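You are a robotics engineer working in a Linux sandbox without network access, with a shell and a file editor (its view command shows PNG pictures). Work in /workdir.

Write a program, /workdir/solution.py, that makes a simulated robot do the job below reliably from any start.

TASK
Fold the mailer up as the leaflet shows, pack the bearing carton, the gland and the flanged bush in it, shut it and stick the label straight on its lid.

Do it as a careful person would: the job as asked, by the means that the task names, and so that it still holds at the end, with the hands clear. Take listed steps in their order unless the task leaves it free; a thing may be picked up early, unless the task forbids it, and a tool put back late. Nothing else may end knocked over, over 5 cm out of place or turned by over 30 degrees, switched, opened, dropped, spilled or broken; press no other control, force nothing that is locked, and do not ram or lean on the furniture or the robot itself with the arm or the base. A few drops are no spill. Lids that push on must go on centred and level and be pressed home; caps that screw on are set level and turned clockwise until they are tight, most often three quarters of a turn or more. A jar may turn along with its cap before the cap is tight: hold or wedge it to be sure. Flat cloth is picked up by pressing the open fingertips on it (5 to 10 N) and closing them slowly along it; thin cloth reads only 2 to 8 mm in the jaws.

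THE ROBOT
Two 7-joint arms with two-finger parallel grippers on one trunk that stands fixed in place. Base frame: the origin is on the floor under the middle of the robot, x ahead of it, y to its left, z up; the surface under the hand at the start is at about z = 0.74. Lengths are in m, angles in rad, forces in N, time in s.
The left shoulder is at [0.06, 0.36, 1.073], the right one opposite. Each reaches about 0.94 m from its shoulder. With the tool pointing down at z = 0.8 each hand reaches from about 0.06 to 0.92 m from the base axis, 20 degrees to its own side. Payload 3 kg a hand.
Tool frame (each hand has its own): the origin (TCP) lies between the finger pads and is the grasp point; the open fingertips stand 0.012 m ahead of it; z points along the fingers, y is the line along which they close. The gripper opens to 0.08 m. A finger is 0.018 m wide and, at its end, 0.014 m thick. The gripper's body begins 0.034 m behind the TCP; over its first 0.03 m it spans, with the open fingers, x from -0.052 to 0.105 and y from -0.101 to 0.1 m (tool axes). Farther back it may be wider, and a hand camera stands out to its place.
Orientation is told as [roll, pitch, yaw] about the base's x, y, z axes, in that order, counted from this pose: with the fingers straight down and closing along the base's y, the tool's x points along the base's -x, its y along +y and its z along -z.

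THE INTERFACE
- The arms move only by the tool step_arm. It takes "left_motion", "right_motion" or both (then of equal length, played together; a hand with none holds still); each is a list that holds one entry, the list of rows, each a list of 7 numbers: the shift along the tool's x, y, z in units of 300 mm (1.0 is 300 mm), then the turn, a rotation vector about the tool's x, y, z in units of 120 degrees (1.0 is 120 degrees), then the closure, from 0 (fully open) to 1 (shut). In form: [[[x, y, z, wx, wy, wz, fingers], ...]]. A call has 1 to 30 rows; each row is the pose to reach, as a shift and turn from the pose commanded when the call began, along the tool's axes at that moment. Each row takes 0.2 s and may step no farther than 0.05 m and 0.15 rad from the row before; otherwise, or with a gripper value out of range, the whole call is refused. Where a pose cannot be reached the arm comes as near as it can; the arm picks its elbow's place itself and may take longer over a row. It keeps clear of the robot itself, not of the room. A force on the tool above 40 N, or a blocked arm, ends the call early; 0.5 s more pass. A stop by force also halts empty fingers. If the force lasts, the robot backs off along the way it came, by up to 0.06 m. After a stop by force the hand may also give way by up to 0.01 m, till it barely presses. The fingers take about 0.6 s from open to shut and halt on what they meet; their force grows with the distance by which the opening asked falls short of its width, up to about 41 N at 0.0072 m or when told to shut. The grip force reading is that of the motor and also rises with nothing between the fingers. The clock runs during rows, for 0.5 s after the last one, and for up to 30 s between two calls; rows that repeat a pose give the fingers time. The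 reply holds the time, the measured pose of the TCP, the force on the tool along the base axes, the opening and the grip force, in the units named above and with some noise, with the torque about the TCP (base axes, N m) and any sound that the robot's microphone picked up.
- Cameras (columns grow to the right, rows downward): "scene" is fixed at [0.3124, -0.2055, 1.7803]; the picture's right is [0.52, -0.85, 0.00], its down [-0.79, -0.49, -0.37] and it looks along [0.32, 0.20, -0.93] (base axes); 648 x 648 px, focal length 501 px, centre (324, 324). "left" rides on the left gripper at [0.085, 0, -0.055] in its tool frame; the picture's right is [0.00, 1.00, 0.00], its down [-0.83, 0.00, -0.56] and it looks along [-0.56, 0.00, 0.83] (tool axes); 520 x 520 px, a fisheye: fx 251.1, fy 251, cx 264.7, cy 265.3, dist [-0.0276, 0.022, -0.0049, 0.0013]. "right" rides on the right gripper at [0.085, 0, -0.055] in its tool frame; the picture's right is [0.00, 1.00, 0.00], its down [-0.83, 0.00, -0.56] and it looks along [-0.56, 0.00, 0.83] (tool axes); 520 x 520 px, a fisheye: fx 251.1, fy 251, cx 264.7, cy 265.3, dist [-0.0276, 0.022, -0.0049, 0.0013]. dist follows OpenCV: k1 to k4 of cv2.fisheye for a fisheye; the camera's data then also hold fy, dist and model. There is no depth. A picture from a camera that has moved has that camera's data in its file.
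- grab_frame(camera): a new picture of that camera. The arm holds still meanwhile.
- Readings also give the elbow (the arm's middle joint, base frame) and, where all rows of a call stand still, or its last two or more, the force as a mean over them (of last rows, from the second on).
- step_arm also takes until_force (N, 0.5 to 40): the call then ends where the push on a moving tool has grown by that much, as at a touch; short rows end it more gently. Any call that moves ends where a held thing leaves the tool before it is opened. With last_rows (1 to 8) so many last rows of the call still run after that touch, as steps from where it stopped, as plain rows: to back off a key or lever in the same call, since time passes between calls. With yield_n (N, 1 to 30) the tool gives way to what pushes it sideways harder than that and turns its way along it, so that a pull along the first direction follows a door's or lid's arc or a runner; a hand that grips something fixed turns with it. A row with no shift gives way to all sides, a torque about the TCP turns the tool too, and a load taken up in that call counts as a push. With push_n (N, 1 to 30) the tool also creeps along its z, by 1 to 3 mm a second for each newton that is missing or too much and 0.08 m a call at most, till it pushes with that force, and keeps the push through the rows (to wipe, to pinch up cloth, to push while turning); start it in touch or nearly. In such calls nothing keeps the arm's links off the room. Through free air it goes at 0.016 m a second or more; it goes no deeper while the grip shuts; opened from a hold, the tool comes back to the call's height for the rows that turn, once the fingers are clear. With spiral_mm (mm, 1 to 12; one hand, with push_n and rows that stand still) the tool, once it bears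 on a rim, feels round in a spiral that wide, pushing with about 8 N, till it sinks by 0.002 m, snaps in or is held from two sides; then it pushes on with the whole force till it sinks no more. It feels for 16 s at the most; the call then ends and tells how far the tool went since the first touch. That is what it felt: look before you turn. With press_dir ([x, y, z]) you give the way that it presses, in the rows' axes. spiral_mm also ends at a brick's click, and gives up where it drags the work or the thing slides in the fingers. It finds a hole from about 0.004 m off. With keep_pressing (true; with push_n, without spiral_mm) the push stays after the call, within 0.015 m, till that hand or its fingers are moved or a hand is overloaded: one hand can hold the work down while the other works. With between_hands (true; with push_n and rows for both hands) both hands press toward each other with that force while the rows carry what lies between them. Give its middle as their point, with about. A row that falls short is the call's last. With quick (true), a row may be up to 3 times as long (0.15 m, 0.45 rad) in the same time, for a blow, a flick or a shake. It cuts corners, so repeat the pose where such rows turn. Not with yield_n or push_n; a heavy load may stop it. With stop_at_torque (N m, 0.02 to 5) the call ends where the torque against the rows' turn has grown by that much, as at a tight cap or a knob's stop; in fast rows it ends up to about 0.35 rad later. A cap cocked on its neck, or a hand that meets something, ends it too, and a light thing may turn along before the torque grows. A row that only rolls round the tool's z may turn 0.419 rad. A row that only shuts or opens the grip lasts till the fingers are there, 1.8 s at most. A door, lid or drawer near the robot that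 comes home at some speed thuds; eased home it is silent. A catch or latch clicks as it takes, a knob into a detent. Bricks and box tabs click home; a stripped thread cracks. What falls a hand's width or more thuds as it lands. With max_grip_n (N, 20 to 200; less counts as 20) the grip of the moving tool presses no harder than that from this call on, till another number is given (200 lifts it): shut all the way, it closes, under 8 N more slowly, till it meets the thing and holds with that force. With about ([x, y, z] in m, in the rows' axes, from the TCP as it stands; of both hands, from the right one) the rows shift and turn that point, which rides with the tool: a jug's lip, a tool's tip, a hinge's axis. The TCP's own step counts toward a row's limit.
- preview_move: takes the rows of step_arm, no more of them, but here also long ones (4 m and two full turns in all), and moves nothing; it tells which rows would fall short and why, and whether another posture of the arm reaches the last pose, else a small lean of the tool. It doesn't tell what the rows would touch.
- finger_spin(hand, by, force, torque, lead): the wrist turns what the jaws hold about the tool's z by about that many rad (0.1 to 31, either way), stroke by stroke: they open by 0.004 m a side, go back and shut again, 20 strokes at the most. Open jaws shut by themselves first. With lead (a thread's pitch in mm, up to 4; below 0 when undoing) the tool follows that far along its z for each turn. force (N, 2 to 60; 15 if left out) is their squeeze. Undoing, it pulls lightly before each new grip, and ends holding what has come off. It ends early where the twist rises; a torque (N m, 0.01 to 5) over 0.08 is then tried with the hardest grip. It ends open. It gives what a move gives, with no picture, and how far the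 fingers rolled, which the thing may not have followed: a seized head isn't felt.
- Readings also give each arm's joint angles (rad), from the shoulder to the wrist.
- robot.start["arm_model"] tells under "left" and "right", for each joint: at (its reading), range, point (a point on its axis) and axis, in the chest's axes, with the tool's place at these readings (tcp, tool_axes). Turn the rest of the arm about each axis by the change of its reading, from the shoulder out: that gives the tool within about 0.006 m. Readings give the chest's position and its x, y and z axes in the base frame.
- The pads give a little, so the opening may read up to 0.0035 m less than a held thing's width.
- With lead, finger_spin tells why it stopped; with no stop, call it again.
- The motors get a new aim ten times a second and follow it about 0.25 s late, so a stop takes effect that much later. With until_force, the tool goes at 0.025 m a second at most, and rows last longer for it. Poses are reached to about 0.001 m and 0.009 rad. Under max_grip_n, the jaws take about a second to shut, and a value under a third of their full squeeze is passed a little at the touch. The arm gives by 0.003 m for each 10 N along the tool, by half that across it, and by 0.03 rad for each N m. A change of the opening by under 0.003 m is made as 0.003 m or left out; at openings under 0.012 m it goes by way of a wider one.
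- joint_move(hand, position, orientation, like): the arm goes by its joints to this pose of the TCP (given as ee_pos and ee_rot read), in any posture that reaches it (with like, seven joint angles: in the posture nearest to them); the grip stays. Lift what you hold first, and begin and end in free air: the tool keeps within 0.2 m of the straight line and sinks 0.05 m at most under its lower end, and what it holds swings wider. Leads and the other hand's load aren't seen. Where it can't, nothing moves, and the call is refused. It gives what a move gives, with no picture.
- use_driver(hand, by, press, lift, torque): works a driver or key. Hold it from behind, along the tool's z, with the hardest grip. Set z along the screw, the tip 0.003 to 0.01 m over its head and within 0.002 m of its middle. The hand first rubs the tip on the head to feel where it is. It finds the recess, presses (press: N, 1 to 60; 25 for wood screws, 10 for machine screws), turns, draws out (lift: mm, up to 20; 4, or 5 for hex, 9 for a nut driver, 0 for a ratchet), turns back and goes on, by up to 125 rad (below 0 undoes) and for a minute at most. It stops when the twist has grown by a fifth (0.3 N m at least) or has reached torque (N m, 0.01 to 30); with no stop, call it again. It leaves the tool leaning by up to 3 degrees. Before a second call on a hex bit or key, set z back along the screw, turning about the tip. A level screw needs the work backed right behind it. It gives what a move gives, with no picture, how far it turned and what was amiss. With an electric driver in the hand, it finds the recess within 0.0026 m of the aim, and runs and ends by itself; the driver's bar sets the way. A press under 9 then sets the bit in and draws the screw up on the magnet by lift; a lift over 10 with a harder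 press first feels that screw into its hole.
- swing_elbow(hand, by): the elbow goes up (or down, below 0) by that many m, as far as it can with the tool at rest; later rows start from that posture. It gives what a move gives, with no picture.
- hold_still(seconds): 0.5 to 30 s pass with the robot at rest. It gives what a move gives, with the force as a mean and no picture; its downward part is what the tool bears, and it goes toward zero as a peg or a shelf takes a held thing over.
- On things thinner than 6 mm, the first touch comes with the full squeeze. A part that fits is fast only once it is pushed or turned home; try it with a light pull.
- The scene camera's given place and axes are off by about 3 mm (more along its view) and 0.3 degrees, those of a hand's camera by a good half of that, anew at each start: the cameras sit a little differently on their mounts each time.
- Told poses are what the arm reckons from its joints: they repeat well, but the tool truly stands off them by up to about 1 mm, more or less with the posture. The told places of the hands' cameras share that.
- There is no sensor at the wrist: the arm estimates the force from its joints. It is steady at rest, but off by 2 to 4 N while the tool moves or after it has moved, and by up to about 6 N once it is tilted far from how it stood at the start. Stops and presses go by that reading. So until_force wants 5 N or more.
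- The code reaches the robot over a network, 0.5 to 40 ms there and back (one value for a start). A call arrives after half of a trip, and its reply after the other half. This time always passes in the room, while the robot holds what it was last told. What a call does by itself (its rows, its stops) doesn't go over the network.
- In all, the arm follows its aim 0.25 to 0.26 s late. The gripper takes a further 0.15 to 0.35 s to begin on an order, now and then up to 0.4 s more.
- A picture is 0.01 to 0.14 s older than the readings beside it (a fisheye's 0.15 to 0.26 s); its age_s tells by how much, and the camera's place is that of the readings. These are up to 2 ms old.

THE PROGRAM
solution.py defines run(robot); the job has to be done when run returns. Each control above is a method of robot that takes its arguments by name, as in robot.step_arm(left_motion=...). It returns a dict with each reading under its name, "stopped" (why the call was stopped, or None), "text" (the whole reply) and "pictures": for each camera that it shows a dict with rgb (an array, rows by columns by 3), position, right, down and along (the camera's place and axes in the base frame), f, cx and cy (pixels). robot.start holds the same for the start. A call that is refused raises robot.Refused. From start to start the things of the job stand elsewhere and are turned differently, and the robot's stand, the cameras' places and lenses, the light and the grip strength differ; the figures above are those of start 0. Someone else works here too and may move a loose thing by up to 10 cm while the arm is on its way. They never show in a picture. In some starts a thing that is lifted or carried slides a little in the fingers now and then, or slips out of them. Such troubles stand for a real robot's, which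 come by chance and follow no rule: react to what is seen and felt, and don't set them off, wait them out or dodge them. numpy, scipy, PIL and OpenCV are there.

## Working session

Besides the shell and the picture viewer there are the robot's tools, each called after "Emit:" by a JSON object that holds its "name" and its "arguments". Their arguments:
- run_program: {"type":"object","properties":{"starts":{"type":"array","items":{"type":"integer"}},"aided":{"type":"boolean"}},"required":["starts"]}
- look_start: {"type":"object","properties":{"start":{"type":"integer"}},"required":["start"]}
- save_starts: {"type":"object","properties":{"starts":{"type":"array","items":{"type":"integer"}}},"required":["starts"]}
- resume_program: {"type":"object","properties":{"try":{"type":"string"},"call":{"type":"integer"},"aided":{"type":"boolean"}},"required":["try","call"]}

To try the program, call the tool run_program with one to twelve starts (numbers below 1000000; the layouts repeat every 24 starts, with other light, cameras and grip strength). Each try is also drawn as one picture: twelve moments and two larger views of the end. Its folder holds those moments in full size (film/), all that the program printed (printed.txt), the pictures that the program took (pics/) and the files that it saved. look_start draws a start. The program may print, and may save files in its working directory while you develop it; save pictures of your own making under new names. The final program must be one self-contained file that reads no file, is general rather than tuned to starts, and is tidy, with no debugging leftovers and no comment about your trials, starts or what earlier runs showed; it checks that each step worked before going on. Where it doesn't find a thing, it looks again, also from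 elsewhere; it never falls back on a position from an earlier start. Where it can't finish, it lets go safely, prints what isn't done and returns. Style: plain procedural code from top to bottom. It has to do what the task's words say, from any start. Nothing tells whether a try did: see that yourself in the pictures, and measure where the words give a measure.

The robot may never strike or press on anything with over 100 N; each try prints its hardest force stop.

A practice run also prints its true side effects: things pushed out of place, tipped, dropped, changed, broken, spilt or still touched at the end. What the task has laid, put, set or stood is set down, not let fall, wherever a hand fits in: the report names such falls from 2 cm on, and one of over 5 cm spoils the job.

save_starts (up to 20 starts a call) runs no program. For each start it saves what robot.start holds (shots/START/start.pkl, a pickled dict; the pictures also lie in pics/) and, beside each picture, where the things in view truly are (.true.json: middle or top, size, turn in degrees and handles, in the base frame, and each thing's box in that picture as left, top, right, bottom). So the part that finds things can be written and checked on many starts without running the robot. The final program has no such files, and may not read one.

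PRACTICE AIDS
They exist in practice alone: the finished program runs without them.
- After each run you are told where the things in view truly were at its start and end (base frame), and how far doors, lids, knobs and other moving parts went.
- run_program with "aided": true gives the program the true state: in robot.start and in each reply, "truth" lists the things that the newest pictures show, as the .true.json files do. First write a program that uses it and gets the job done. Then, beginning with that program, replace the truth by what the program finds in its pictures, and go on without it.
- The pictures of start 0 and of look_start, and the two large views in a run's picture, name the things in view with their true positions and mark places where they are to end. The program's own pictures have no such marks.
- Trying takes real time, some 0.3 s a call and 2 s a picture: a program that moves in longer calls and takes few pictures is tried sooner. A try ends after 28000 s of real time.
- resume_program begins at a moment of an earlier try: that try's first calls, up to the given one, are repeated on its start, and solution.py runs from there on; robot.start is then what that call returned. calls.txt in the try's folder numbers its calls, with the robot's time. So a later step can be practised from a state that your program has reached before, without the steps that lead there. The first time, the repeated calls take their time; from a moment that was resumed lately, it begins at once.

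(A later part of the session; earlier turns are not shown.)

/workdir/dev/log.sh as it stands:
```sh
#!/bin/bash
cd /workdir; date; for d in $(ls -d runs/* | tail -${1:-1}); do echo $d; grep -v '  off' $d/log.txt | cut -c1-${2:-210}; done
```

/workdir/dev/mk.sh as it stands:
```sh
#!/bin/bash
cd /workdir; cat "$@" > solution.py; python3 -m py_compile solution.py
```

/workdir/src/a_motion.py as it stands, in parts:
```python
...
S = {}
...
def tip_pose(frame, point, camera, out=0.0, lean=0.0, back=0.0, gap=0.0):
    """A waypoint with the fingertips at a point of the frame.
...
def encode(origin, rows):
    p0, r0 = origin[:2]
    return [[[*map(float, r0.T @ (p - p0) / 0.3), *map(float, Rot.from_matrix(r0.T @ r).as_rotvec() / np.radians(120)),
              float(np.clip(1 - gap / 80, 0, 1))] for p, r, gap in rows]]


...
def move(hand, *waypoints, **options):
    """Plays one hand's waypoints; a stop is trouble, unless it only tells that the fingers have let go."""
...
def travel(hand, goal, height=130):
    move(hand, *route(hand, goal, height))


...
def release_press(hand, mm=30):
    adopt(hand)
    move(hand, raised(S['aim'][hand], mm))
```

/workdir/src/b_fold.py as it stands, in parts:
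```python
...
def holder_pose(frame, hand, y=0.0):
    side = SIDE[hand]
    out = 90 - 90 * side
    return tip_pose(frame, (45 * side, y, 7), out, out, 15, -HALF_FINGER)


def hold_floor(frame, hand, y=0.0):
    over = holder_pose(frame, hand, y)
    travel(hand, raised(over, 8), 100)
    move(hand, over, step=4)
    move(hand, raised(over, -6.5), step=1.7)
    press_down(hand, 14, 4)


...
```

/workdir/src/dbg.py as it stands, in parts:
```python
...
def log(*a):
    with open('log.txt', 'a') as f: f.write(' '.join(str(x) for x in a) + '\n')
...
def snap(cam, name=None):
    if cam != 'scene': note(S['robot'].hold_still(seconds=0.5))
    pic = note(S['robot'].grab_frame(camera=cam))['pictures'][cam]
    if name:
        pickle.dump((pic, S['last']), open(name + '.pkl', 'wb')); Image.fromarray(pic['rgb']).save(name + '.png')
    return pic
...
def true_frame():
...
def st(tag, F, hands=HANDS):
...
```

Emit:
{"name": "resume_program", "arguments": {"try": "038_start4", "call": 1, "aided": true}}

```text
start 4: the program ran to its end; ended at 74 s after 55 calls; force stops 0; side effects: sp box is still touched; picture: runs/042_start4/film.png
truly, at the start (base frame, m): mailer middle [0.451, -0.084, 0.741], turned -91.0 degrees; bearing carton middle [0.571, 0.138, 0.748], turned 106.0 degrees; mailer inside top [0.455, -0.084, 0.743], turned -91.0 degrees; gland middle [0.397, 0.25, 0.748], turned 152.0 degrees; flanged bush middle [0.311, 0.153, 0.749], turned 173.0 degrees; label middle [0.534, -0.365, 0.815], turned -95.0 degrees; mailer right inner wall middle [0.447, -0.286, 0.741], turned to 0.0 degrees (shut 90.0, open 0.0); mailer right wall top middle [0.447, -0.25, 0.741], turned to 0.0 degrees (shut 90.0, open 0.0); label feeder middle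 [0.576, -0.369, 0.777], turned -95.0 degrees; mailer right outer wall middle [0.448, -0.215, 0.741], turned to -0.0 degrees (shut 90.0, open 0.0); mailer right back ear middle [0.539, -0.207, 0.741], turned to 0.0 degrees (shut 90.0, open 0.0); mailer left lid wing middle [0.636, 0.023, 0.741], turned to 0.0 degrees (shut 90.0, open 0.0); mailer left back ear middle [0.544, 0.036, 0.741], turned to 0.0 degrees (shut 90.0, open 0.0); mailer left inner wall middle [0.456, 0.118, 0.741], turned to 0.0 degrees (shut 90.0, open 0.0); mailer right front ear middle [0.358, -0.203, 0.741], turned to -0.0 degrees (shut 90.0, open 0.0); mailer left wall top middle [0.455, 0.083, 0.741], turned to 0.0 degrees (shut 90.0, open 0.0)
truly, at the end (base frame, m): mailer middle [0.45, -0.089, 0.741], turned -87.0 degrees; bearing carton middle [0.571, 0.138, 0.748], turned 106.0 degrees; mailer inside top [0.454, -0.088, 0.743], turned -87.0 degrees; gland middle [0.397, 0.25, 0.748], turned 152.0 degrees; flanged bush middle [0.311, 0.153, 0.749], turned 173.0 degrees; label middle [0.534, -0.365, 0.815], turned -95.0 degrees; mailer left front ear middle [0.354, 0.028, 0.742], turned to 0.8 degrees (shut 90.0, open 0.0); mailer front wall middle [0.359, -0.093, 0.742], turned to 0.0 degrees (shut 90.0, open 0.0); mailer left outer wall middle [0.444, 0.042, 0.742], turned to 0.0 degrees (shut 90.0, open 0.0); mailer left wall top middle [0.442, 0.078, 0.742], turned to -0.0 degrees (shut 90.0, open 0.0); mailer right outer wall middle [0.457, -0.22, 0.742], turned to 0.0 degrees (shut 90.0, open 0.0); mailer left inner wall middle [0.441, 0.113, 0.742], turned to -0.0 degrees (shut 90.0, open 0.0); mailer right front ear middle [0.366, -0.214, 0.742], turned to 0.0 degrees (shut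 90.0, open 0.0); mailer back wall middle [0.542, -0.084, 0.742], turned to 0.0 degrees (shut 90.0, open 0.0); mailer right wall top middle [0.458, -0.255, 0.742], turned to -0.0 degrees (shut 90.0, open 0.0); mailer right back ear middle [0.546, -0.205, 0.742], turned to 0.0 degrees (shut 90.0, open 0.0)
truly, parts that move: mailer right inner wall turns from 90 (shut) to 0 (open) degrees: 0 at the start, 0 to 0 on the way, -0 at the end; mailer right wall top turns from 90 (shut) to 0 (open) degrees: 0 at the start, 0 to 0 on the way, -0 at the end; mailer right outer wall turns from 90 (shut) to 0 (open) degrees: -0 at the start, -0 to -0 on the way, 0 at the end; mailer right back ear turns from 90 (shut) to 0 (open) degrees: 0 at the start, 0 to 0 on the way, 0 at the end; mailer left lid wing turns from 90 (shut) to 0 (open) degrees: 0 at the start, 0 to 0 on the way, 0 at the end; mailer left back ear turns from 90 (shut) to 0 (open) degrees: 0 at the start, 0 to 0 on the way, 0 at the end; mailer left inner wall turns from 90 (shut) to 0 (open) degrees: 0 at the start, 0 to 0 on the way, -0 at the end; mailer right front ear turns from 90 (shut) to 0 (open) degrees: -0 at the start, -0 to -0 on the way, 0 at the end
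```

```bash
cd /workdir; dev/log.sh
```

```text
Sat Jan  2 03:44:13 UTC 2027
runs/042_start4
--side 1.5 3 -0.5 t16 L(-158.4 -84.1 12.2) F(-5 2 -0) g0.0 R(39.8 -20.2 16.6) F(3 -1 12) g0.0 M(0.3 0.1 0.2) 
   l12 t17 L(-157.5 -84.1 13.5) F(-0 -1 -1) g0.0 M(1.2 0.0 0.8) 
   l28 t19 L(-158.2 -84.5 14.7) F(1 -3 2) g0.0 M(1.2 0.0 0.8) 
--pad 1.5 3 -0.5 t27 L(-130.4 -83.6 14.3) F(-9 -3 8) g39.8 R(39.1 -20.5 16.4) F(5 -1 13) g0.0 M(-0.0 0.0 0.0) 
   l12 t28 L(-131.1 -84.5 18.8) F(-7 -2 -0) g40.8 M(0.7 0.1 0.4) lfe=2
   l28 t29 L(-133.4 -83.5 26.9) F(1 -1 1) g40.0 M(1.6 -0.1 0.9) 
--side 1.5 5 -1 t38 L(-159.0 -84.5 12.1) F(-7 -2 5) g0.0 R(37.7 -20.9 16.3) F(5 1 14) g0.0 M(0.0 0.0 0.0) 
   l12 t39 L(-156.4 -84.3 13.6) F(-5 -1 4) g0.0 M(0.7 -0.9 1.0) 
   l28 t41 L(-156.5 -83.9 14.7) F(0 -3 1) g0.0 M(0.6 -0.9 1.0) 
--pad 0.5 3 0.3 t49 L(-130.0 -83.8 14.4) F(-5 -1 5) g40.5 R(36.8 -20.9 16.3) F(2 1 13) g0.0 M(0.0 0.0 -0.0) 
   l12 t50 L(-131.3 -84.7 19.7) F(-5 -2 1) g40.5 M(0.8 0.1 0.3) lfe=3
   l28 t51 L(-133.8 -84.3 27.8) F(-2 -2 -0) g40.0 M(1.1 -0.1 0.5) 
--side 0 4 0.3 t59 L(-159.1 -84.0 12.5) F(-2 -1 2) g0.0 R(35.8 -21.1 16.3) F(4 -0 14) g0.0 M(0.0 0.0 0.0) 
   l12 t60 L(-160.2 -84.1 14.1) F(-5 -1 -1) g0.0 M(0.5 -0.0 0.4) 
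   l28 t62 L(-158.5 -84.7 15.8) F(-1 -2 -1) g0.0 M(0.4 -0.1 0.5) 
--pad 2.5 3 -1.2 t70 L(-129.8 -83.7 14.3) F(-11 -3 11) g40.3 R(35.2 -21.4 16.3) F(5 1 15) g0.0 M(0.0 0.0 -0.0) 
   l12 t71 L(-131.2 -84.3 18.5) F(-9 -2 5) g40.8 M(0.6 -0.1 0.2) lfe=2
   l28 t73 L(-132.1 -83.9 26.7) F(-4 -3 2) g40.0 M(0.4 0.1 0.6) 
```

```bash
cd /workdir; cat > src/t1.py <<'EOF'
def nick(F,hand,side,y,hinge,L,bite,adv,dz,top,rate,cam=-90):
    out=90-90*side
    w=lambda s,z: tip_pose(F,(side*(hinge+s),y,z),cam,out,3,-40,80)
    travel(hand,w(L+5,10),70); snap(hand)
    move(hand,w(L+4,3.2),step=4); move(hand,w(L+4,0.7+dz),w(L-bite,0.7+dz),step=1.7); st('--%s %s %s %s'%(bite,adv,dz,rate),F)
    move(hand,*[w(np.sqrt(L*L-z*z)+1.5*z/L-bite-adv*z,z+0.7+dz) for z in np.arange(rate,top+0.1,rate)]); st('  top',F,[hand])
    move(hand,w(L+8,top)); st('  off',F,[hand])
def main():
    snap('right'); snap('scene'); F = true_frame()
    hold_floor(F,'right',-20)
    nick(F,'left',-1,-84,94.9,55.3,2,0.1,-0.5,25,5); F=true_frame()
    nick(F,'left',-1,84,94.9,55.3,1,0.15,0,24,3); F=true_frame()
    nick(F,'left',-1,0,98.3,135,2,0.08,-0.5,48,6); F=true_frame()
    release_press('right',120); travel('left',tip_pose(F,(-200,0,150),180)); travel('right',tip_pose(F,(200,0,150),0)); hold_floor(F,'left',-20)
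    nick(F,'right',1,-84,94.9,55.3,3,0.05,-0.5,24,8); snap('scene')
EOF
dev/mk.sh src/a_motion.py src/b_fold.py src/dbg.py src/t1.py
```

```text
(no output)
```

Emit:
{"name": "resume_program", "arguments": {"try": "038_start4", "call": 1, "aided": true}}

```text
start 4: the program ran to its end; ended at 12 s after 9 calls; force stops 0; side effects: sp box is still touched; picture: runs/043_start4/film.png
truly, at the start (base frame, m): mailer middle [0.451, -0.084, 0.741], turned -91.0 degrees; bearing carton middle [0.571, 0.138, 0.748], turned 106.0 degrees; mailer inside top [0.455, -0.084, 0.743], turned -91.0 degrees; gland middle [0.397, 0.25, 0.748], turned 152.0 degrees; flanged bush middle [0.311, 0.153, 0.749], turned 173.0 degrees; label middle [0.534, -0.365, 0.815], turned -95.0 degrees; mailer right inner wall middle [0.447, -0.286, 0.741], turned to 0.0 degrees (shut 90.0, open 0.0); mailer right wall top middle [0.447, -0.25, 0.741], turned to 0.0 degrees (shut 90.0, open 0.0); label feeder middle [0.576, -0.369, 0.777], turned -95.0 degrees; mailer right outer wall middle [0.448, -0.215, 0.741], turned to -0.0 degrees (shut 90.0, open 0.0); mailer right back ear middle [0.539, -0.207, 0.741], turned to 0.0 degrees (shut 90.0, open 0.0); mailer left lid wing middle [0.636, 0.023, 0.741], turned to 0.0 degrees (shut 90.0, open 0.0); mailer left back ear middle [0.544, 0.036, 0.741], turned to 0.0 degrees (shut 90.0, open 0.0); mailer left inner wall middle [0.456, 0.118, 0.741], turned to 0.0 degrees (shut 90.0, open 0.0); mailer right front ear middle [0.358, -0.203, 0.741], turned to -0.0 degrees (shut 90.0, open 0.0); mailer left wall top middle [0.455, 0.083, 0.741], turned to 0.0 degrees (shut 90.0, open 0.0)
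truly, at the end (base frame, m): mailer middle [0.451, -0.084, 0.741], turned -91.0 degrees; bearing carton middle [0.571, 0.138, 0.748], turned 106.0 degrees; mailer inside top [0.455, -0.084, 0.743], turned -91.0 degrees; gland middle [0.397, 0.25, 0.748], turned 152.0 degrees; flanged bush middle [0.311, 0.153, 0.749], turned 173.0 degrees; label middle [0.534, -0.365, 0.815], turned -95.0 degrees; mailer front wall middle [0.36, -0.082, 0.741], turned to 0.0 degrees (shut 90.0, open 0.0); mailer right outer wall middle [0.448, -0.215, 0.741], turned to 0.0 degrees (shut 90.0, open 0.0); mailer right front ear middle [0.358, -0.203, 0.741], turned to 0.0 degrees (shut 90.0, open 0.0); mailer left wall top middle [0.455, 0.083, 0.741], turned to -0.0 degrees (shut 90.0, open 0.0); mailer left outer wall middle [0.454, 0.047, 0.741], turned to 0.0 degrees (shut 90.0, open 0.0); mailer back wall middle [0.543, -0.086, 0.741], turned to -0.0 degrees (shut 90.0, open 0.0); mailer left inner wall middle [0.456, 0.118, 0.741], turned to -0.0 degrees (shut 90.0, open 0.0); mailer left front ear middle [0.364, 0.04, 0.742], turned to 0.0 degrees (shut 90.0, open 0.0); mailer right wall top middle [0.447, -0.25, 0.741], turned to -0.0 degrees (shut 90.0, open 0.0); mailer right back ear middle [0.539, -0.207, 0.742], turned to 0.0 degrees (shut 90.0, open 0.0)
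truly, parts that move: mailer right inner wall turns from 90 (shut) to 0 (open) degrees: 0 at the start, 0 to 0 on the way, -0 at the end; mailer right wall top turns from 90 (shut) to 0 (open) degrees: 0 at the start, 0 to 0 on the way, -0 at the end; mailer right outer wall turns from 90 (shut) to 0 (open) degrees: -0 at the start, -0 to -0 on the way, 0 at the end; mailer right back ear turns from 90 (shut) to 0 (open) degrees: 0 at the start, 0 to 0 on the way, 0 at the end; mailer left lid wing turns from 90 (shut) to 0 (open) degrees: 0 at the start, 0 to 0 on the way, 0 at the end; mailer left back ear turns from 90 (shut) to 0 (open) degrees: 0 at the start, 0 to 0 on the way, 0 at the end; mailer left inner wall turns from 90 (shut) to 0 (open) degrees: 0 at the start, 0 to 0 on the way, -0 at the end; mailer right front ear turns from 90 (shut) to 0 (open) degrees: -0 at the start, -0 to -0 on the way, 0 at the end
```

```bash
cd /workdir; dev/log.sh
```

```text
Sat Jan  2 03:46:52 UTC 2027
runs/043_start4
STOP out of reach ['r as the arm can: row 9 (row 9: the arm would meet the other arm; short by 0.032 m and 0.0 rad)']
TROUBLE the left hand was stopped: out of reach
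```

```bash
cd /workdir; cat > src/t2.py <<'EOF'
import re
def main():
    F=(0.5,0.0,-90)
    res=[]
    for rc,rl in ((0,0),(-90,0),(0,20)):
      travel('left',tip_pose(F,(-300,0,150),180),160)
      travel('right',tip_pose(F,(0,0,100),rc,0,rl),160)
      for lc,ll in ((180,0),(-90,0),(90,0),(180,20)):
        if lc==90: lc=100
        for dz in (0,):
          row=[]
          for y in (-160,-120,-80,-40,0,40,80,120,160):
            a=tip_pose(F,(-280,y,100+dz),lc,180,ll); b=tip_pose(F,(0,y,100+dz),lc,180,ll)
            if y==-160: travel('left',a,160)
            r=S['robot'].preview_move(left_motion=encode(S['aim']['left'],[a,b]))
            m=re.search(r'row 2[^\n]*?short by ([0-9.]+)',r['text'])
            if not res and not row: log(r['text'][:600])
            row.append((round(float(m.group(1))*1000) if m else 0, 'other arm' in r['text']))
          res.append(row); log('R',rc,rl,'L',lc,ll,[a if b else (a,'?') for a,b in row])
EOF
dev/mk.sh src/a_motion.py src/b_fold.py src/dbg.py src/t2.py
```

```text
(no output)
```

Emit:
{"name": "resume_program", "arguments": {"try": "038_start4", "call": 1}}

```text
start 4: the program ran to its end; ended at 71 s after 129 calls; force stops 0; side effects: none; picture: runs/044_start4/film.png
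truly, at the start (base frame, m): mailer middle [0.451, -0.084, 0.741], turned -91.0 degrees; bearing carton middle [0.571, 0.138, 0.748], turned 106.0 degrees; mailer inside top [0.455, -0.084, 0.743], turned -91.0 degrees; gland middle [0.397, 0.25, 0.748], turned 152.0 degrees; flanged bush middle [0.311, 0.153, 0.749], turned 173.0 degrees; label middle [0.534, -0.365, 0.815], turned -95.0 degrees; mailer right inner wall middle [0.447, -0.286, 0.741], turned to 0.0 degrees (shut 90.0, open 0.0); mailer right wall top middle [0.447, -0.25, 0.741], turned to 0.0 degrees (shut 90.0, open 0.0); label feeder middle [0.576, -0.369, 0.777], turned -95.0 degrees; mailer right outer wall middle [0.448, -0.215, 0.741], turned to -0.0 degrees (shut 90.0, open 0.0); mailer right back ear middle [0.539, -0.207, 0.741], turned to 0.0 degrees (shut 90.0, open 0.0); mailer left lid wing middle [0.636, 0.023, 0.741], turned to 0.0 degrees (shut 90.0, open 0.0); mailer left back ear middle [0.544, 0.036, 0.741], turned to 0.0 degrees (shut 90.0, open 0.0); mailer left inner wall middle [0.456, 0.118, 0.741], turned to 0.0 degrees (shut 90.0, open 0.0); mailer right front ear middle [0.358, -0.203, 0.741], turned to -0.0 degrees (shut 90.0, open 0.0); mailer left wall top middle [0.455, 0.083, 0.741], turned to 0.0 degrees (shut 90.0, open 0.0)
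truly, at the end (base frame, m): mailer middle [0.451, -0.084, 0.741], turned -91.0 degrees; bearing carton middle [0.571, 0.138, 0.748], turned 106.0 degrees; mailer inside top [0.455, -0.084, 0.743], turned -91.0 degrees; gland middle [0.397, 0.25, 0.748], turned 152.0 degrees; flanged bush middle [0.311, 0.153, 0.749], turned 173.0 degrees; label middle [0.534, -0.365, 0.815], turned -95.0 degrees; mailer left back ear middle [0.544, 0.036, 0.741], turned to 0.0 degrees (shut 90.0, open 0.0); mailer left outer wall middle [0.454, 0.047, 0.741], turned to -0.0 degrees (shut 90.0, open 0.0); mailer back wall middle [0.543, -0.086, 0.741], turned to -0.0 degrees (shut 90.0, open 0.0); mailer left wall top middle [0.455, 0.083, 0.741], turned to 0.0 degrees (shut 90.0, open 0.0); mailer left inner wall middle [0.456, 0.118, 0.741], turned to 0.0 degrees (shut 90.0, open 0.0); mailer left lid wing middle [0.636, 0.023, 0.741], turned to 0.0 degrees (shut 90.0, open 0.0); mailer left front ear middle [0.364, 0.04, 0.741], turned to -0.0 degrees (shut 90.0, open 0.0); mailer lid middle [0.633, -0.088, 0.741], turned to -0.0 degrees (shut 90.0, open 0.0); mailer front wall middle [0.36, -0.082, 0.741], turned to 0.0 degrees (shut 90.0, open 0.0); mailer right back ear middle [0.539, -0.207, 0.741], turned to 0.0 degrees (shut 90.0, open 0.0)
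truly, parts that move: mailer right inner wall turns from 90 (shut) to 0 (open) degrees: 0 at the start, 0 to 0 on the way, 0 at the end; mailer right wall top turns from 90 (shut) to 0 (open) degrees: 0 at the start, 0 to 0 on the way, 0 at the end; mailer right outer wall turns from 90 (shut) to 0 (open) degrees: -0 at the start, -0 to -0 on the way, -0 at the end; mailer right back ear turns from 90 (shut) to 0 (open) degrees: 0 at the start, 0 to 0 on the way, 0 at the end; mailer left lid wing turns from 90 (shut) to 0 (open) degrees: 0 at the start, 0 to 0 on the way, 0 at the end; mailer left back ear turns from 90 (shut) to 0 (open) degrees: 0 at the start, 0 to 0 on the way, 0 at the end; mailer left inner wall turns from 90 (shut) to 0 (open) degrees: 0 at the start, 0 to 0 on the way, 0 at the end; mailer right front ear turns from 90 (shut) to 0 (open) degrees: -0 at the start, -0 to -0 on the way, -0 at the end
```

```bash
cd /workdir; dev/log.sh 1 600
```

```text
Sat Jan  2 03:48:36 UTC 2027
runs/044_start4
left hand would fall short: row 2 (row 2: the arm would meet the other arm; short by 0.079 m and 0.0 rad; no clear posture reaches the last pose from here; it does with the tool turned by [0.367, -0.367, 0.0] rad about the base axes)
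R 0 0 L 180 0 [79, 90, 85, 83, 92, 83, 82, 93, 82]
R 0 0 L -90 0 [79, 89, 85, 83, 92, 83, 80, 90, 80]
R 0 0 L 100 0 [79, 90, 85, 83, 92, 83, 82, 93, 82]
R 0 0 L 180 20 [6, 16, 45, 82, 70, 66, 58, 82, 57]
R -90 0 L 180 0 [89, 102, 96, 83, 93, 83, 70, 80, 77]
R -90 0 L -90 0 [90, 102, 96, 83, 93, 86, 70, 92, 82]
R -90 0 L 100 0 [90, 102, 96, 83, 93, 86, 82, 93, 86]
R -90 0 L 180 20 [19, 29, 69, 93, 80, 82, 57, 82, 58]
R 0 20 L 180 0 [55, 69, 66, 47, 42, 35, 12, (0, '?'), (0, '?')]
R 0 20 L -90 0 [55, 69, 66, 45, 47, 47, 23, (0, '?'), (0, '?')]
R 0 20 L 100 0 [55, 70, 66, 45, 47, 47, 28, (0, '?'), (0, '?')]
R 0 20 L 180 20 [(0, '?'), (0, '?'), (0, '?'), 35, 47, 47, (0, '?'), (0, '?'), (0, '?')]
```

```bash
cd /workdir; cat > src/t2.py <<'EOF'
import re
def main():
    F=(0.5,0.0,-90)
    for rc,rl in ((0,0),(0,20),(-90,0)):
      travel('left',tip_pose(F,(-300,0,150),180),160)
      travel('right',tip_pose(F,(0,0,60),rc,0,rl),160)
      for lc,ll,dz in ((180,0,0),(-90,0,0),(-90,0,70),(180,20,0)):
          row=[]
          for y in (-160,-120,-80,-40,0,40,80,120,160):
            W=[tip_pose(F,(-290+10*k,y,60+dz),lc,180,ll) for k in range(30)]
            if y==-160: travel('left',W[0],160)
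            r=S['robot'].preview_move(left_motion=encode(S['aim']['left'],W))
            m=re.search(r'short: rows? (\d+)',r['text'])
            if y==-160 and rc==rl==ll==0 and lc==180: log(r['text'][:300])
            row.append(-300+10*int(m.group(1)) if m else 0)
          log('R',rc,rl,'L',lc,ll,dz,row)
EOF
dev/mk.sh src/a_motion.py src/b_fold.py src/dbg.py src/t2.py
```

```text
(no output)
```

Emit:
{"name": "resume_program", "arguments": {"try": "038_start4", "call": 1}}

```text
start 4: the program ran to its end; ended at 56 s after 126 calls; force stops 0; side effects: none; picture: runs/045_start4/film.png
truly, at the start (base frame, m): mailer middle [0.451, -0.084, 0.741], turned -91.0 degrees; bearing carton middle [0.571, 0.138, 0.748], turned 106.0 degrees; mailer inside top [0.455, -0.084, 0.743], turned -91.0 degrees; gland middle [0.397, 0.25, 0.748], turned 152.0 degrees; flanged bush middle [0.311, 0.153, 0.749], turned 173.0 degrees; label middle [0.534, -0.365, 0.815], turned -95.0 degrees; mailer right inner wall middle [0.447, -0.286, 0.741], turned to 0.0 degrees (shut 90.0, open 0.0); mailer right wall top middle [0.447, -0.25, 0.741], turned to 0.0 degrees (shut 90.0, open 0.0); label feeder middle [0.576, -0.369, 0.777], turned -95.0 degrees; mailer right outer wall middle [0.448, -0.215, 0.741], turned to -0.0 degrees (shut 90.0, open 0.0); mailer right back ear middle [0.539, -0.207, 0.741], turned to 0.0 degrees (shut 90.0, open 0.0); mailer left lid wing middle [0.636, 0.023, 0.741], turned to 0.0 degrees (shut 90.0, open 0.0); mailer left back ear middle [0.544, 0.036, 0.741], turned to 0.0 degrees (shut 90.0, open 0.0); mailer left inner wall middle [0.456, 0.118, 0.741], turned to 0.0 degrees (shut 90.0, open 0.0); mailer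 right front ear middle [0.358, -0.203, 0.741], turned to -0.0 degrees (shut 90.0, open 0.0); mailer left wall top middle [0.455, 0.083, 0.741], turned to 0.0 degrees (shut 90.0, open 0.0)
truly, at the end (base frame, m): mailer middle [0.451, -0.084, 0.741], turned -91.0 degrees; bearing carton middle [0.571, 0.138, 0.748], turned 106.0 degrees; mailer inside top [0.455, -0.084, 0.743], turned -91.0 degrees; gland middle [0.397, 0.25, 0.748], turned 152.0 degrees; flanged bush middle [0.311, 0.153, 0.749], turned 173.0 degrees; label middle [0.534, -0.365, 0.815], turned -95.0 degrees; mailer left back ear middle [0.544, 0.036, 0.741], turned to 0.0 degrees (shut 90.0, open 0.0); mailer left outer wall middle [0.454, 0.047, 0.741], turned to -0.0 degrees (shut 90.0, open 0.0); mailer left wall top middle [0.455, 0.083, 0.741], turned to 0.0 degrees (shut 90.0, open 0.0); mailer back wall middle [0.543, -0.086, 0.741], turned to -0.0 degrees (shut 90.0, open 0.0); mailer left inner wall middle [0.456, 0.118, 0.741], turned to 0.0 degrees (shut 90.0, open 0.0); mailer left lid wing middle [0.636, 0.023, 0.741], turned to 0.0 degrees (shut 90.0, open 0.0); mailer left front ear middle [0.364, 0.04, 0.741], turned to -0.0 degrees (shut 90.0, open 0.0); mailer lid middle [0.633, -0.088, 0.741], turned to -0.0 degrees (shut 90.0, open 0.0); mailer front wall middle [0.36, -0.082, 0.741], turned to 0.0 degrees (shut 90.0, open 0.0); mailer right back ear middle [0.539, -0.207, 0.741], turned to 0.0 degrees (shut 90.0, open 0.0)
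truly, parts that move: mailer right inner wall turns from 90 (shut) to 0 (open) degrees: 0 at the start, 0 to 0 on the way, 0 at the end; mailer right wall top turns from 90 (shut) to 0 (open) degrees: 0 at the start, 0 to 0 on the way, 0 at the end; mailer right outer wall turns from 90 (shut) to 0 (open) degrees: -0 at the start, -0 to -0 on the way, -0 at the end; mailer right back ear turns from 90 (shut) to 0 (open) degrees: 0 at the start, 0 to 0 on the way, 0 at the end; mailer left lid wing turns from 90 (shut) to 0 (open) degrees: 0 at the start, 0 to 0 on the way, 0 at the end; mailer left back ear turns from 90 (shut) to 0 (open) degrees: 0 at the start, 0 to 0 on the way, 0 at the end; mailer left inner wall turns from 90 (shut) to 0 (open) degrees: 0 at the start, 0 to 0 on the way, 0 at the end; mailer right front ear turns from 90 (shut) to 0 (open) degrees: -0 at the start, -0 to -0 on the way, -0 at the end
```

```bash
cd /workdir; dev/log.sh 1 300
```

```text
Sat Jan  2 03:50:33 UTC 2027
runs/045_start4
left hand would fall short: row 23, 24, 25, 26, 27, 28, 29, 30 (row 23: the arm would meet the other arm; short by 0.006 m and 0.0 rad; no clear posture reaches the last pose from here; it does with the tool turned by [0.367, -0.367, 0.0] rad about the base axes)
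R 0 0 L 180 0 0 [-70, -80, -140, -170, -170, -170, -60, -80, -70]
R 0 0 L -90 0 0 [-70, -80, -130, -170, -170, -170, -60, -80, -70]
R 0 0 L -90 0 70 [-110, -130, -110, -130, -160, -130, -60, -70, -60]
R 0 0 L 180 20 0 [0, -10, -70, -80, -70, -70, -80, -80, -60]
R 0 20 L 180 0 0 [-50, -60, -110, -140, -150, -140, -110, -90, -70]
R 0 20 L -90 0 0 [-50, -60, -110, -150, -150, -140, -110, -90, -70]
R 0 20 L -90 0 70 [-80, -110, -110, -70, -80, -70, 0, 0, 0]
R 0 20 L 180 20 0 [0, 0, -30, -70, -70, -50, -20, 0, 0]
R -90 0 L 180 0 0 [-80, -90, -160, -190, -180, -170, -180, -170, -160]
R -90 0 L -90 0 0 [-80, -90, -160, -190, -180, -170, -180, -170, -160]
R -90 0 L -90 0 70 [-130, -150, -130, -130, -160, -130, -60, -70, -70]
R -90 0 L 180 20 0 [-10, -20, -90, -110, -100, -20, -80, -80, -60]
```

```bash
cd /workdir; sed -i 's/(45 \* side, y, 7), out, out, 15, -HALF_FINGER/(60 * side, y, 7), out, out, 24, -HALF_FINGER/' src/b_fold.py; dev/mk.sh src/a_motion.py src/b_fold.py src/dbg.py src/t1.py
```

```text
(no output)
```

Emit:
{"name": "resume_program", "arguments": {"try": "038_start4", "call": 1, "aided": true}}

```text
start 4: the program ran to its end; ended at 57 s after 43 calls; force stops 0; side effects: sp box is still touched; picture: runs/046_start4/film.png
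truly, at the start (base frame, m): mailer middle [0.451, -0.084, 0.741], turned -91.0 degrees; bearing carton middle [0.571, 0.138, 0.748], turned 106.0 degrees; mailer inside top [0.455, -0.084, 0.743], turned -91.0 degrees; gland middle [0.397, 0.25, 0.748], turned 152.0 degrees; flanged bush middle [0.311, 0.153, 0.749], turned 173.0 degrees; label middle [0.534, -0.365, 0.815], turned -95.0 degrees; mailer right inner wall middle [0.447, -0.286, 0.741], turned to 0.0 degrees (shut 90.0, open 0.0); mailer right wall top middle [0.447, -0.25, 0.741], turned to 0.0 degrees (shut 90.0, open 0.0); label feeder middle [0.576, -0.369, 0.777], turned -95.0 degrees; mailer right outer wall middle [0.448, -0.215, 0.741], turned to -0.0 degrees (shut 90.0, open 0.0); mailer right back ear middle [0.539, -0.207, 0.741], turned to 0.0 degrees (shut 90.0, open 0.0); mailer left lid wing middle [0.636, 0.023, 0.741], turned to 0.0 degrees (shut 90.0, open 0.0); mailer left back ear middle [0.544, 0.036, 0.741], turned to 0.0 degrees (shut 90.0, open 0.0); mailer left inner wall middle [0.456, 0.118, 0.741], turned to 0.0 degrees (shut 90.0, open 0.0); mailer right front ear middle [0.358, -0.203, 0.741], turned to -0.0 degrees (shut 90.0, open 0.0); mailer left wall top middle [0.455, 0.083, 0.741], turned to 0.0 degrees (shut 90.0, open 0.0)
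truly, at the end (base frame, m): mailer middle [0.452, -0.083, 0.741], turned -92.0 degrees; bearing carton middle [0.571, 0.138, 0.748], turned 106.0 degrees; mailer inside top [0.456, -0.083, 0.743], turned -92.0 degrees; gland middle [0.397, 0.25, 0.748], turned 152.0 degrees; flanged bush middle [0.311, 0.153, 0.749], turned 173.0 degrees; label middle [0.534, -0.365, 0.815], turned -95.0 degrees; mailer right front ear middle [0.357, -0.201, 0.743], turned to 3.3 degrees (shut 90.0, open 0.0); mailer left outer wall middle [0.456, 0.048, 0.742], turned to 0.4 degrees (shut 90.0, open 0.0); mailer right outer wall middle [0.447, -0.214, 0.742], turned to 0.0 degrees (shut 90.0, open 0.0); mailer front wall middle [0.361, -0.08, 0.742], turned to 0.0 degrees (shut 90.0, open 0.0); mailer left front ear middle [0.366, 0.041, 0.742], turned to 0.1 degrees (shut 90.0, open 0.0); mailer right wall top middle [0.446, -0.25, 0.742], turned to -0.0 degrees (shut 90.0, open 0.0); mailer left wall top middle [0.458, 0.083, 0.742], turned to -0.4 degrees (shut 90.0, open 0.0); mailer right inner wall middle [0.445, -0.285, 0.742], turned to -0.0 degrees (shut 90.0, open 0.0); mailer back wall middle [0.543, -0.087, 0.741], turned to -0.0 degrees (shut 90.0, open 0.0); mailer left back ear middle [0.546, 0.035, 0.742], turned to 0.0 degrees (shut 90.0, open 0.0)
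truly, parts that move: mailer right inner wall turns from 90 (shut) to 0 (open) degrees: 0 at the start, 0 to 0 on the way, -0 at the end; mailer right wall top turns from 90 (shut) to 0 (open) degrees: 0 at the start, 0 to 0 on the way, -0 at the end; mailer right outer wall turns from 90 (shut) to 0 (open) degrees: -0 at the start, -0 to -0 on the way, 0 at the end; mailer right back ear turns from 90 (shut) to 0 (open) degrees: 0 at the start, 0 to 0 on the way, 0 at the end; mailer left lid wing turns from 90 (shut) to 0 (open) degrees: 0 at the start, 0 to 0 on the way, 0 at the end; mailer left back ear turns from 90 (shut) to 0 (open) degrees: 0 at the start, 0 to 0 on the way, 0 at the end; mailer left inner wall turns from 90 (shut) to 0 (open) degrees: 0 at the start, -0.2 to 0 on the way, -0.2 at the end; mailer right front ear turns from 90 (shut) to 0 (open) degrees: -0 at the start, -0 to 19.2 on the way, 3.3 at the end
```

```bash
cd /workdir; dev/log.sh
```

```text
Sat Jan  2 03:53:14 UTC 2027
runs/046_start4
--2 0.1 -0.5 5 t16 L(-110.5 -84.2 15.0) F(-6 -1 0) g80.0 R(56.5 -19.9 17.1) F(4 -2 14) g0.0 M(0.2 0.2 0.1) 
  top t17 L(-101.3 -84.6 39.7) F(-1 -1 -1) g80.0 M(0.8 0.2 0.4) 
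--1 0.15 0 3 t24 L(-111.2 83.7 15.4) F(-6 -1 3) g80.0 R(56.1 -20.5 17.1) F(4 -1 13) g0.0 M(-0.0 0.1 -0.0) 
  top t26 L(-101.9 84.2 38.9) F(-2 -2 -1) g80.0 M(0.3 0.3 -0.3) 
--2 0.08 -0.5 6 t32 L(-194.2 -0.1 14.7) F(-9 -1 2) g80.0 R(55.9 -20.4 17.1) F(4 -2 13) g0.0 M(-0.0 0.1 -0.0) 
  top t34 L(-180.0 -0.4 62.6) F(-1 -3 -1) g80.0 M(-0.0 0.1 0.0) 
--3 0.05 -0.5 8 t55 L(-57.0 -20.1 17.3) F(-2 -4 15) g0.0 R(111.7 -83.9 13.6) F(15 4 14) g80.0 M(0.0 -0.1 -0.0) 
  top t56 R(104.2 -85.8 32.9) F(7 1 -3) g80.0 M(-1.9 0.2 -0.8) rfe=19
```

```bash
cd /workdir; ls; ls src dev runs | head -150; cat src/a_motion.py
```

```text
__pycache__
dev
pics
runs
shots
solution.py
src
start0
dev:
a.png
cam.py
e1.py
e10.py
e11.py
e12.py
e13.py
e14.py
e15.py
e2.py
e3.py
e4.py
e5.py
e6.py
e7.py
e8.py
e9.py
h1.py
kin.py
layouts.pkl
lib0.py
log.sh
m.png
m2.png
mk.sh
montage.py

runs:
003_start4
004_start4
005_start4
006_start4
007_start4
008_start4
009_start4
010_start4
011_start4
012_start4
013_start4
014_start4
015_start4
016_start4
017_start4
018_start4
019_start4
020_start4
021_start4
022_start4
023_start4
024_start28
024_start52
024_start76
025_start4
026_start4
027_start4
028_start4
029_start4
030_start4
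031_start4
032_start4
033_start4
034_start4
035_start4
036_start11
037_start11
038_start4
039_start4
040_start4
041_start4
042_start4
043_start4
044_start4
045_start4
046_start4

src:
a_motion.py
b_fold.py
dbg.py
t1.py
t2.py
import numpy as np
import cv2
from scipy.spatial.transform import Rotation as Rot

HANDS = ('left', 'right')
SIDE = {'left': -1, 'right': 1}
OTHER = {'left': 'right', 'right': 'left'}
TABLE = 0.74
UP = np.array([0.0, 0.0, 1.0])
DOWN_POSE = np.diag([-1.0, 1.0, -1.0])
TIP = 12.0          # mm from the TCP to the fingertips
HALF_FINGER = 8.8   # mm, half a finger's width
THICK_FINGER = 14.0
S = {}


class Trouble(Exception):
    """A step that did not work."""


# ---------------------------------------------------------------- geometry

def sin(a):
    return np.sin(np.radians(a))


def cos(a):
    return np.cos(np.radians(a))


def wrap(a, period=360.0):
    return (a + period / 2) % period - period / 2


def turn(axis, degrees):
    return Rot.from_rotvec(np.asarray(axis, float) * np.radians(degrees)).as_matrix()


def heading(a):
    return np.array([cos(a), sin(a), 0.0])


def place(frame, point):
    """Base position of a point (mm) of a frame (x, y, yaw) that lies on the table."""
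    return np.array([frame[0], frame[1], TABLE]) + np.asarray(point, float) @ turn(UP, frame[2]).T / 1000


def local(frame, position):
    return (np.asarray(position, float) - [frame[0], frame[1], TABLE]) @ turn(UP, frame[2]) * 1000


def tip_pose(frame, point, camera, out=0.0, lean=0.0, back=0.0, gap=0.0):
    """A waypoint with the fingertips at a point of the frame.

    The hand's camera is on the side of the heading `camera`. The hand leans toward the heading `out`,
    and its axis lies `back` mm that way from the point.
    """
    way = heading(frame[2] + out)
    tilt = turn(np.cross(UP, way), lean)
    rotation = tilt @ turn(UP, frame[2] + camera + 180) @ DOWN_POSE
    return place(frame, point) + tilt @ (UP * TIP + way * back) / 1000, rotation, gap


# ---------------------------------------------------------------- moving

def note(reply):
    S['last'] = {**S['last'], **{k: v for k, v in reply.items() if k != 'pictures'}}
    return reply


def measured(hand):
    last = S['last']
    return np.array(last[hand + '_ee_pos']), Rot.from_euler('xyz', last[hand + '_ee_rot']).as_matrix() @ DOWN_POSE


def force(hand):
    return np.array(S['last'][hand + '_wrist_force'])


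def opening(hand):
    return S['last'][hand + '_finger_gap'] * 1000


def adopt(hand):
    S['aim'][hand] = (*measured(hand), S['aim'][hand][2])


def begin(robot):
    S.update(robot=robot, last=dict(robot.start), aim={})
    for hand in HANDS:
        S['aim'][hand] = (*measured(hand), min(80.0, opening(hand)))


def rows_of(paths, step, swing):
    """Cuts the hands' waypoints (position, rotation, gap; None keeps a part) into rows of equal number."""
    now = {hand: S['aim'][hand] for hand in paths}
    rows = {hand: [] for hand in paths}
    for waypoints in zip(*paths.values()):
        goal = {hand: tuple(old if new is None else new for old, new in zip(now[hand], waypoint))
                for hand, waypoint in zip(paths, waypoints)}
        spin = {hand: Rot.from_matrix(now[hand][1].T @ goal[hand][1]).as_rotvec() for hand in paths}
        count = max(max(np.linalg.norm(goal[hand][0] - now[hand][0]) * 1000 / step,
                        np.degrees(np.linalg.norm(spin[hand])) / swing) for hand in paths)
        count = max(1, int(np.ceil(count - 1e-6)))
        for hand in paths:
            (p0, r0, g0), (p1, _, g1) = now[hand], goal[hand]
            for t in np.arange(1, count + 1) / count:
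                rows[hand].append((p0 + t * (p1 - p0), r0 @ Rot.from_rotvec(spin[hand] * t).as_matrix(), g0 + t * (g1 - g0)))
        now = goal
    return rows


def encode(origin, rows):
    p0, r0 = origin[:2]
    return [[[*map(float, r0.T @ (p - p0) / 0.3), *map(float, Rot.from_matrix(r0.T @ r).as_rotvec() / np.radians(120)),
              float(np.clip(1 - gap / 80, 0, 1))] for p, r, gap in rows]]


def play(paths, step=45.0, swing=8.0, **options):
    """Moves the hands through their waypoints, at most `step` mm and `swing` degrees a row. Returns why it stopped, or None."""
    rows = rows_of(paths, step, swing)
    done, total = 0, len(rows[next(iter(paths))])
    while done < total:
        end = done + 1
        while end < min(total, done + 30) and all(
                np.abs(np.array(encode(S['aim'][hand], rows[hand][end:end + 1]))[0, 0, :6]).max() < 0.98 for hand in paths):
            end += 1
        motions = {hand + '_motion': encode(S['aim'][hand], rows[hand][done:end]) for hand in paths}
        reply = note(S['robot'].step_arm(**motions, **options))
        for hand in paths:
            S['aim'][hand] = rows[hand][end - 1]
        stop = reply['stopped'] or ('out of reach' if 'out of reach' in reply['text'] else None)
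        if stop or 'push_n' in options:
            for hand in HANDS if stop and 'limit' in stop else paths:
                adopt(hand)
        if stop:
            report(stop, reply, options)
            return stop
        done = end
    return None


def move(hand, *waypoints, **options):
    """Plays one hand's waypoints; a stop is trouble, unless it only tells that the fingers have let go."""
    stop = play({hand: waypoints}, **options)
    if stop and 'left the tool' in stop:
        stop = play({hand: waypoints[-1:]}, **options)
    if stop:
        raise Trouble('the %s hand was stopped: %s' % (hand, stop))


def grip(hand, gap, rows=2, **options):
    move(hand, *[(None, None, gap)] * rows, **options)


def yaw_of(hand, position, rotation):
    """The hand's yaw (degrees), counted within what its last joint allows at that position."""
    tilt = np.cross(-rotation[:, 2], UP)
    size = np.linalg.norm(tilt)
    upright = turn(tilt / size, np.degrees(np.arctan2(size, -rotation[2, 2]))) @ rotation if size > 1e-6 else rotation
    middle = yaw_middle(hand, position)
    return middle + wrap(np.degrees(np.arctan2(-upright[1, 0], -upright[0, 0])) - middle)


def yaw_middle(hand, position):
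    return np.degrees(np.arctan2(position[1] + 0.36 * SIDE[hand], position[0] - 0.06)) + 45 * SIDE[hand]


def route(hand, goal, height):
    """Waypoints to a goal through free air: up to a height (mm, of the TCP), across, and down."""
    p0, r0, g0 = S['aim'][hand]
    p1, r1, g1 = goal
    z = TABLE + height / 1000
    y0, y1 = yaw_of(hand, p0, r0), yaw_of(hand, p1, r1)
    lean0, lean1 = (Rot.from_matrix(r @ (turn(UP, y) @ DOWN_POSE).T).as_rotvec() for r, y in ((r0, y0), (r1, y1)))
    a, b = (np.array([p[0], p[1], max(p[2], z)]) for p in (p0, p1))
    across = [(a + t * (b - a), Rot.from_rotvec(lean0 + t * (lean1 - lean0)).as_matrix() @ turn(UP, y0 + t * (y1 - y0)) @ DOWN_POSE, g1)
              for t in (1 / 3, 2 / 3, 1)]
    return [(a, r0, g0)] + across + [goal]


def travel(hand, goal, height=130):
    move(hand, *route(hand, goal, height))


def travel_both(goals, height=130):
    stop = play({hand: route(hand, goal, height) for hand, goal in goals.items()})
    if stop:
        raise Trouble('the hands were stopped: %s' % stop)


def raised(waypoint, mm):
    return waypoint[0] + UP * mm / 1000, waypoint[1], waypoint[2]


def press_down(hand, newtons, rows=6, keep=True):
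    """Presses straight down with the fingertips, and keeps pressing."""
    down = [float(v) for v in S['aim'][hand][1].T @ -UP]
    move(hand, *[(None, None, None)] * rows, push_n=newtons, press_dir=down, keep_pressing=keep)


def release_press(hand, mm=30):
    adopt(hand)
    move(hand, raised(S['aim'][hand], mm))
```

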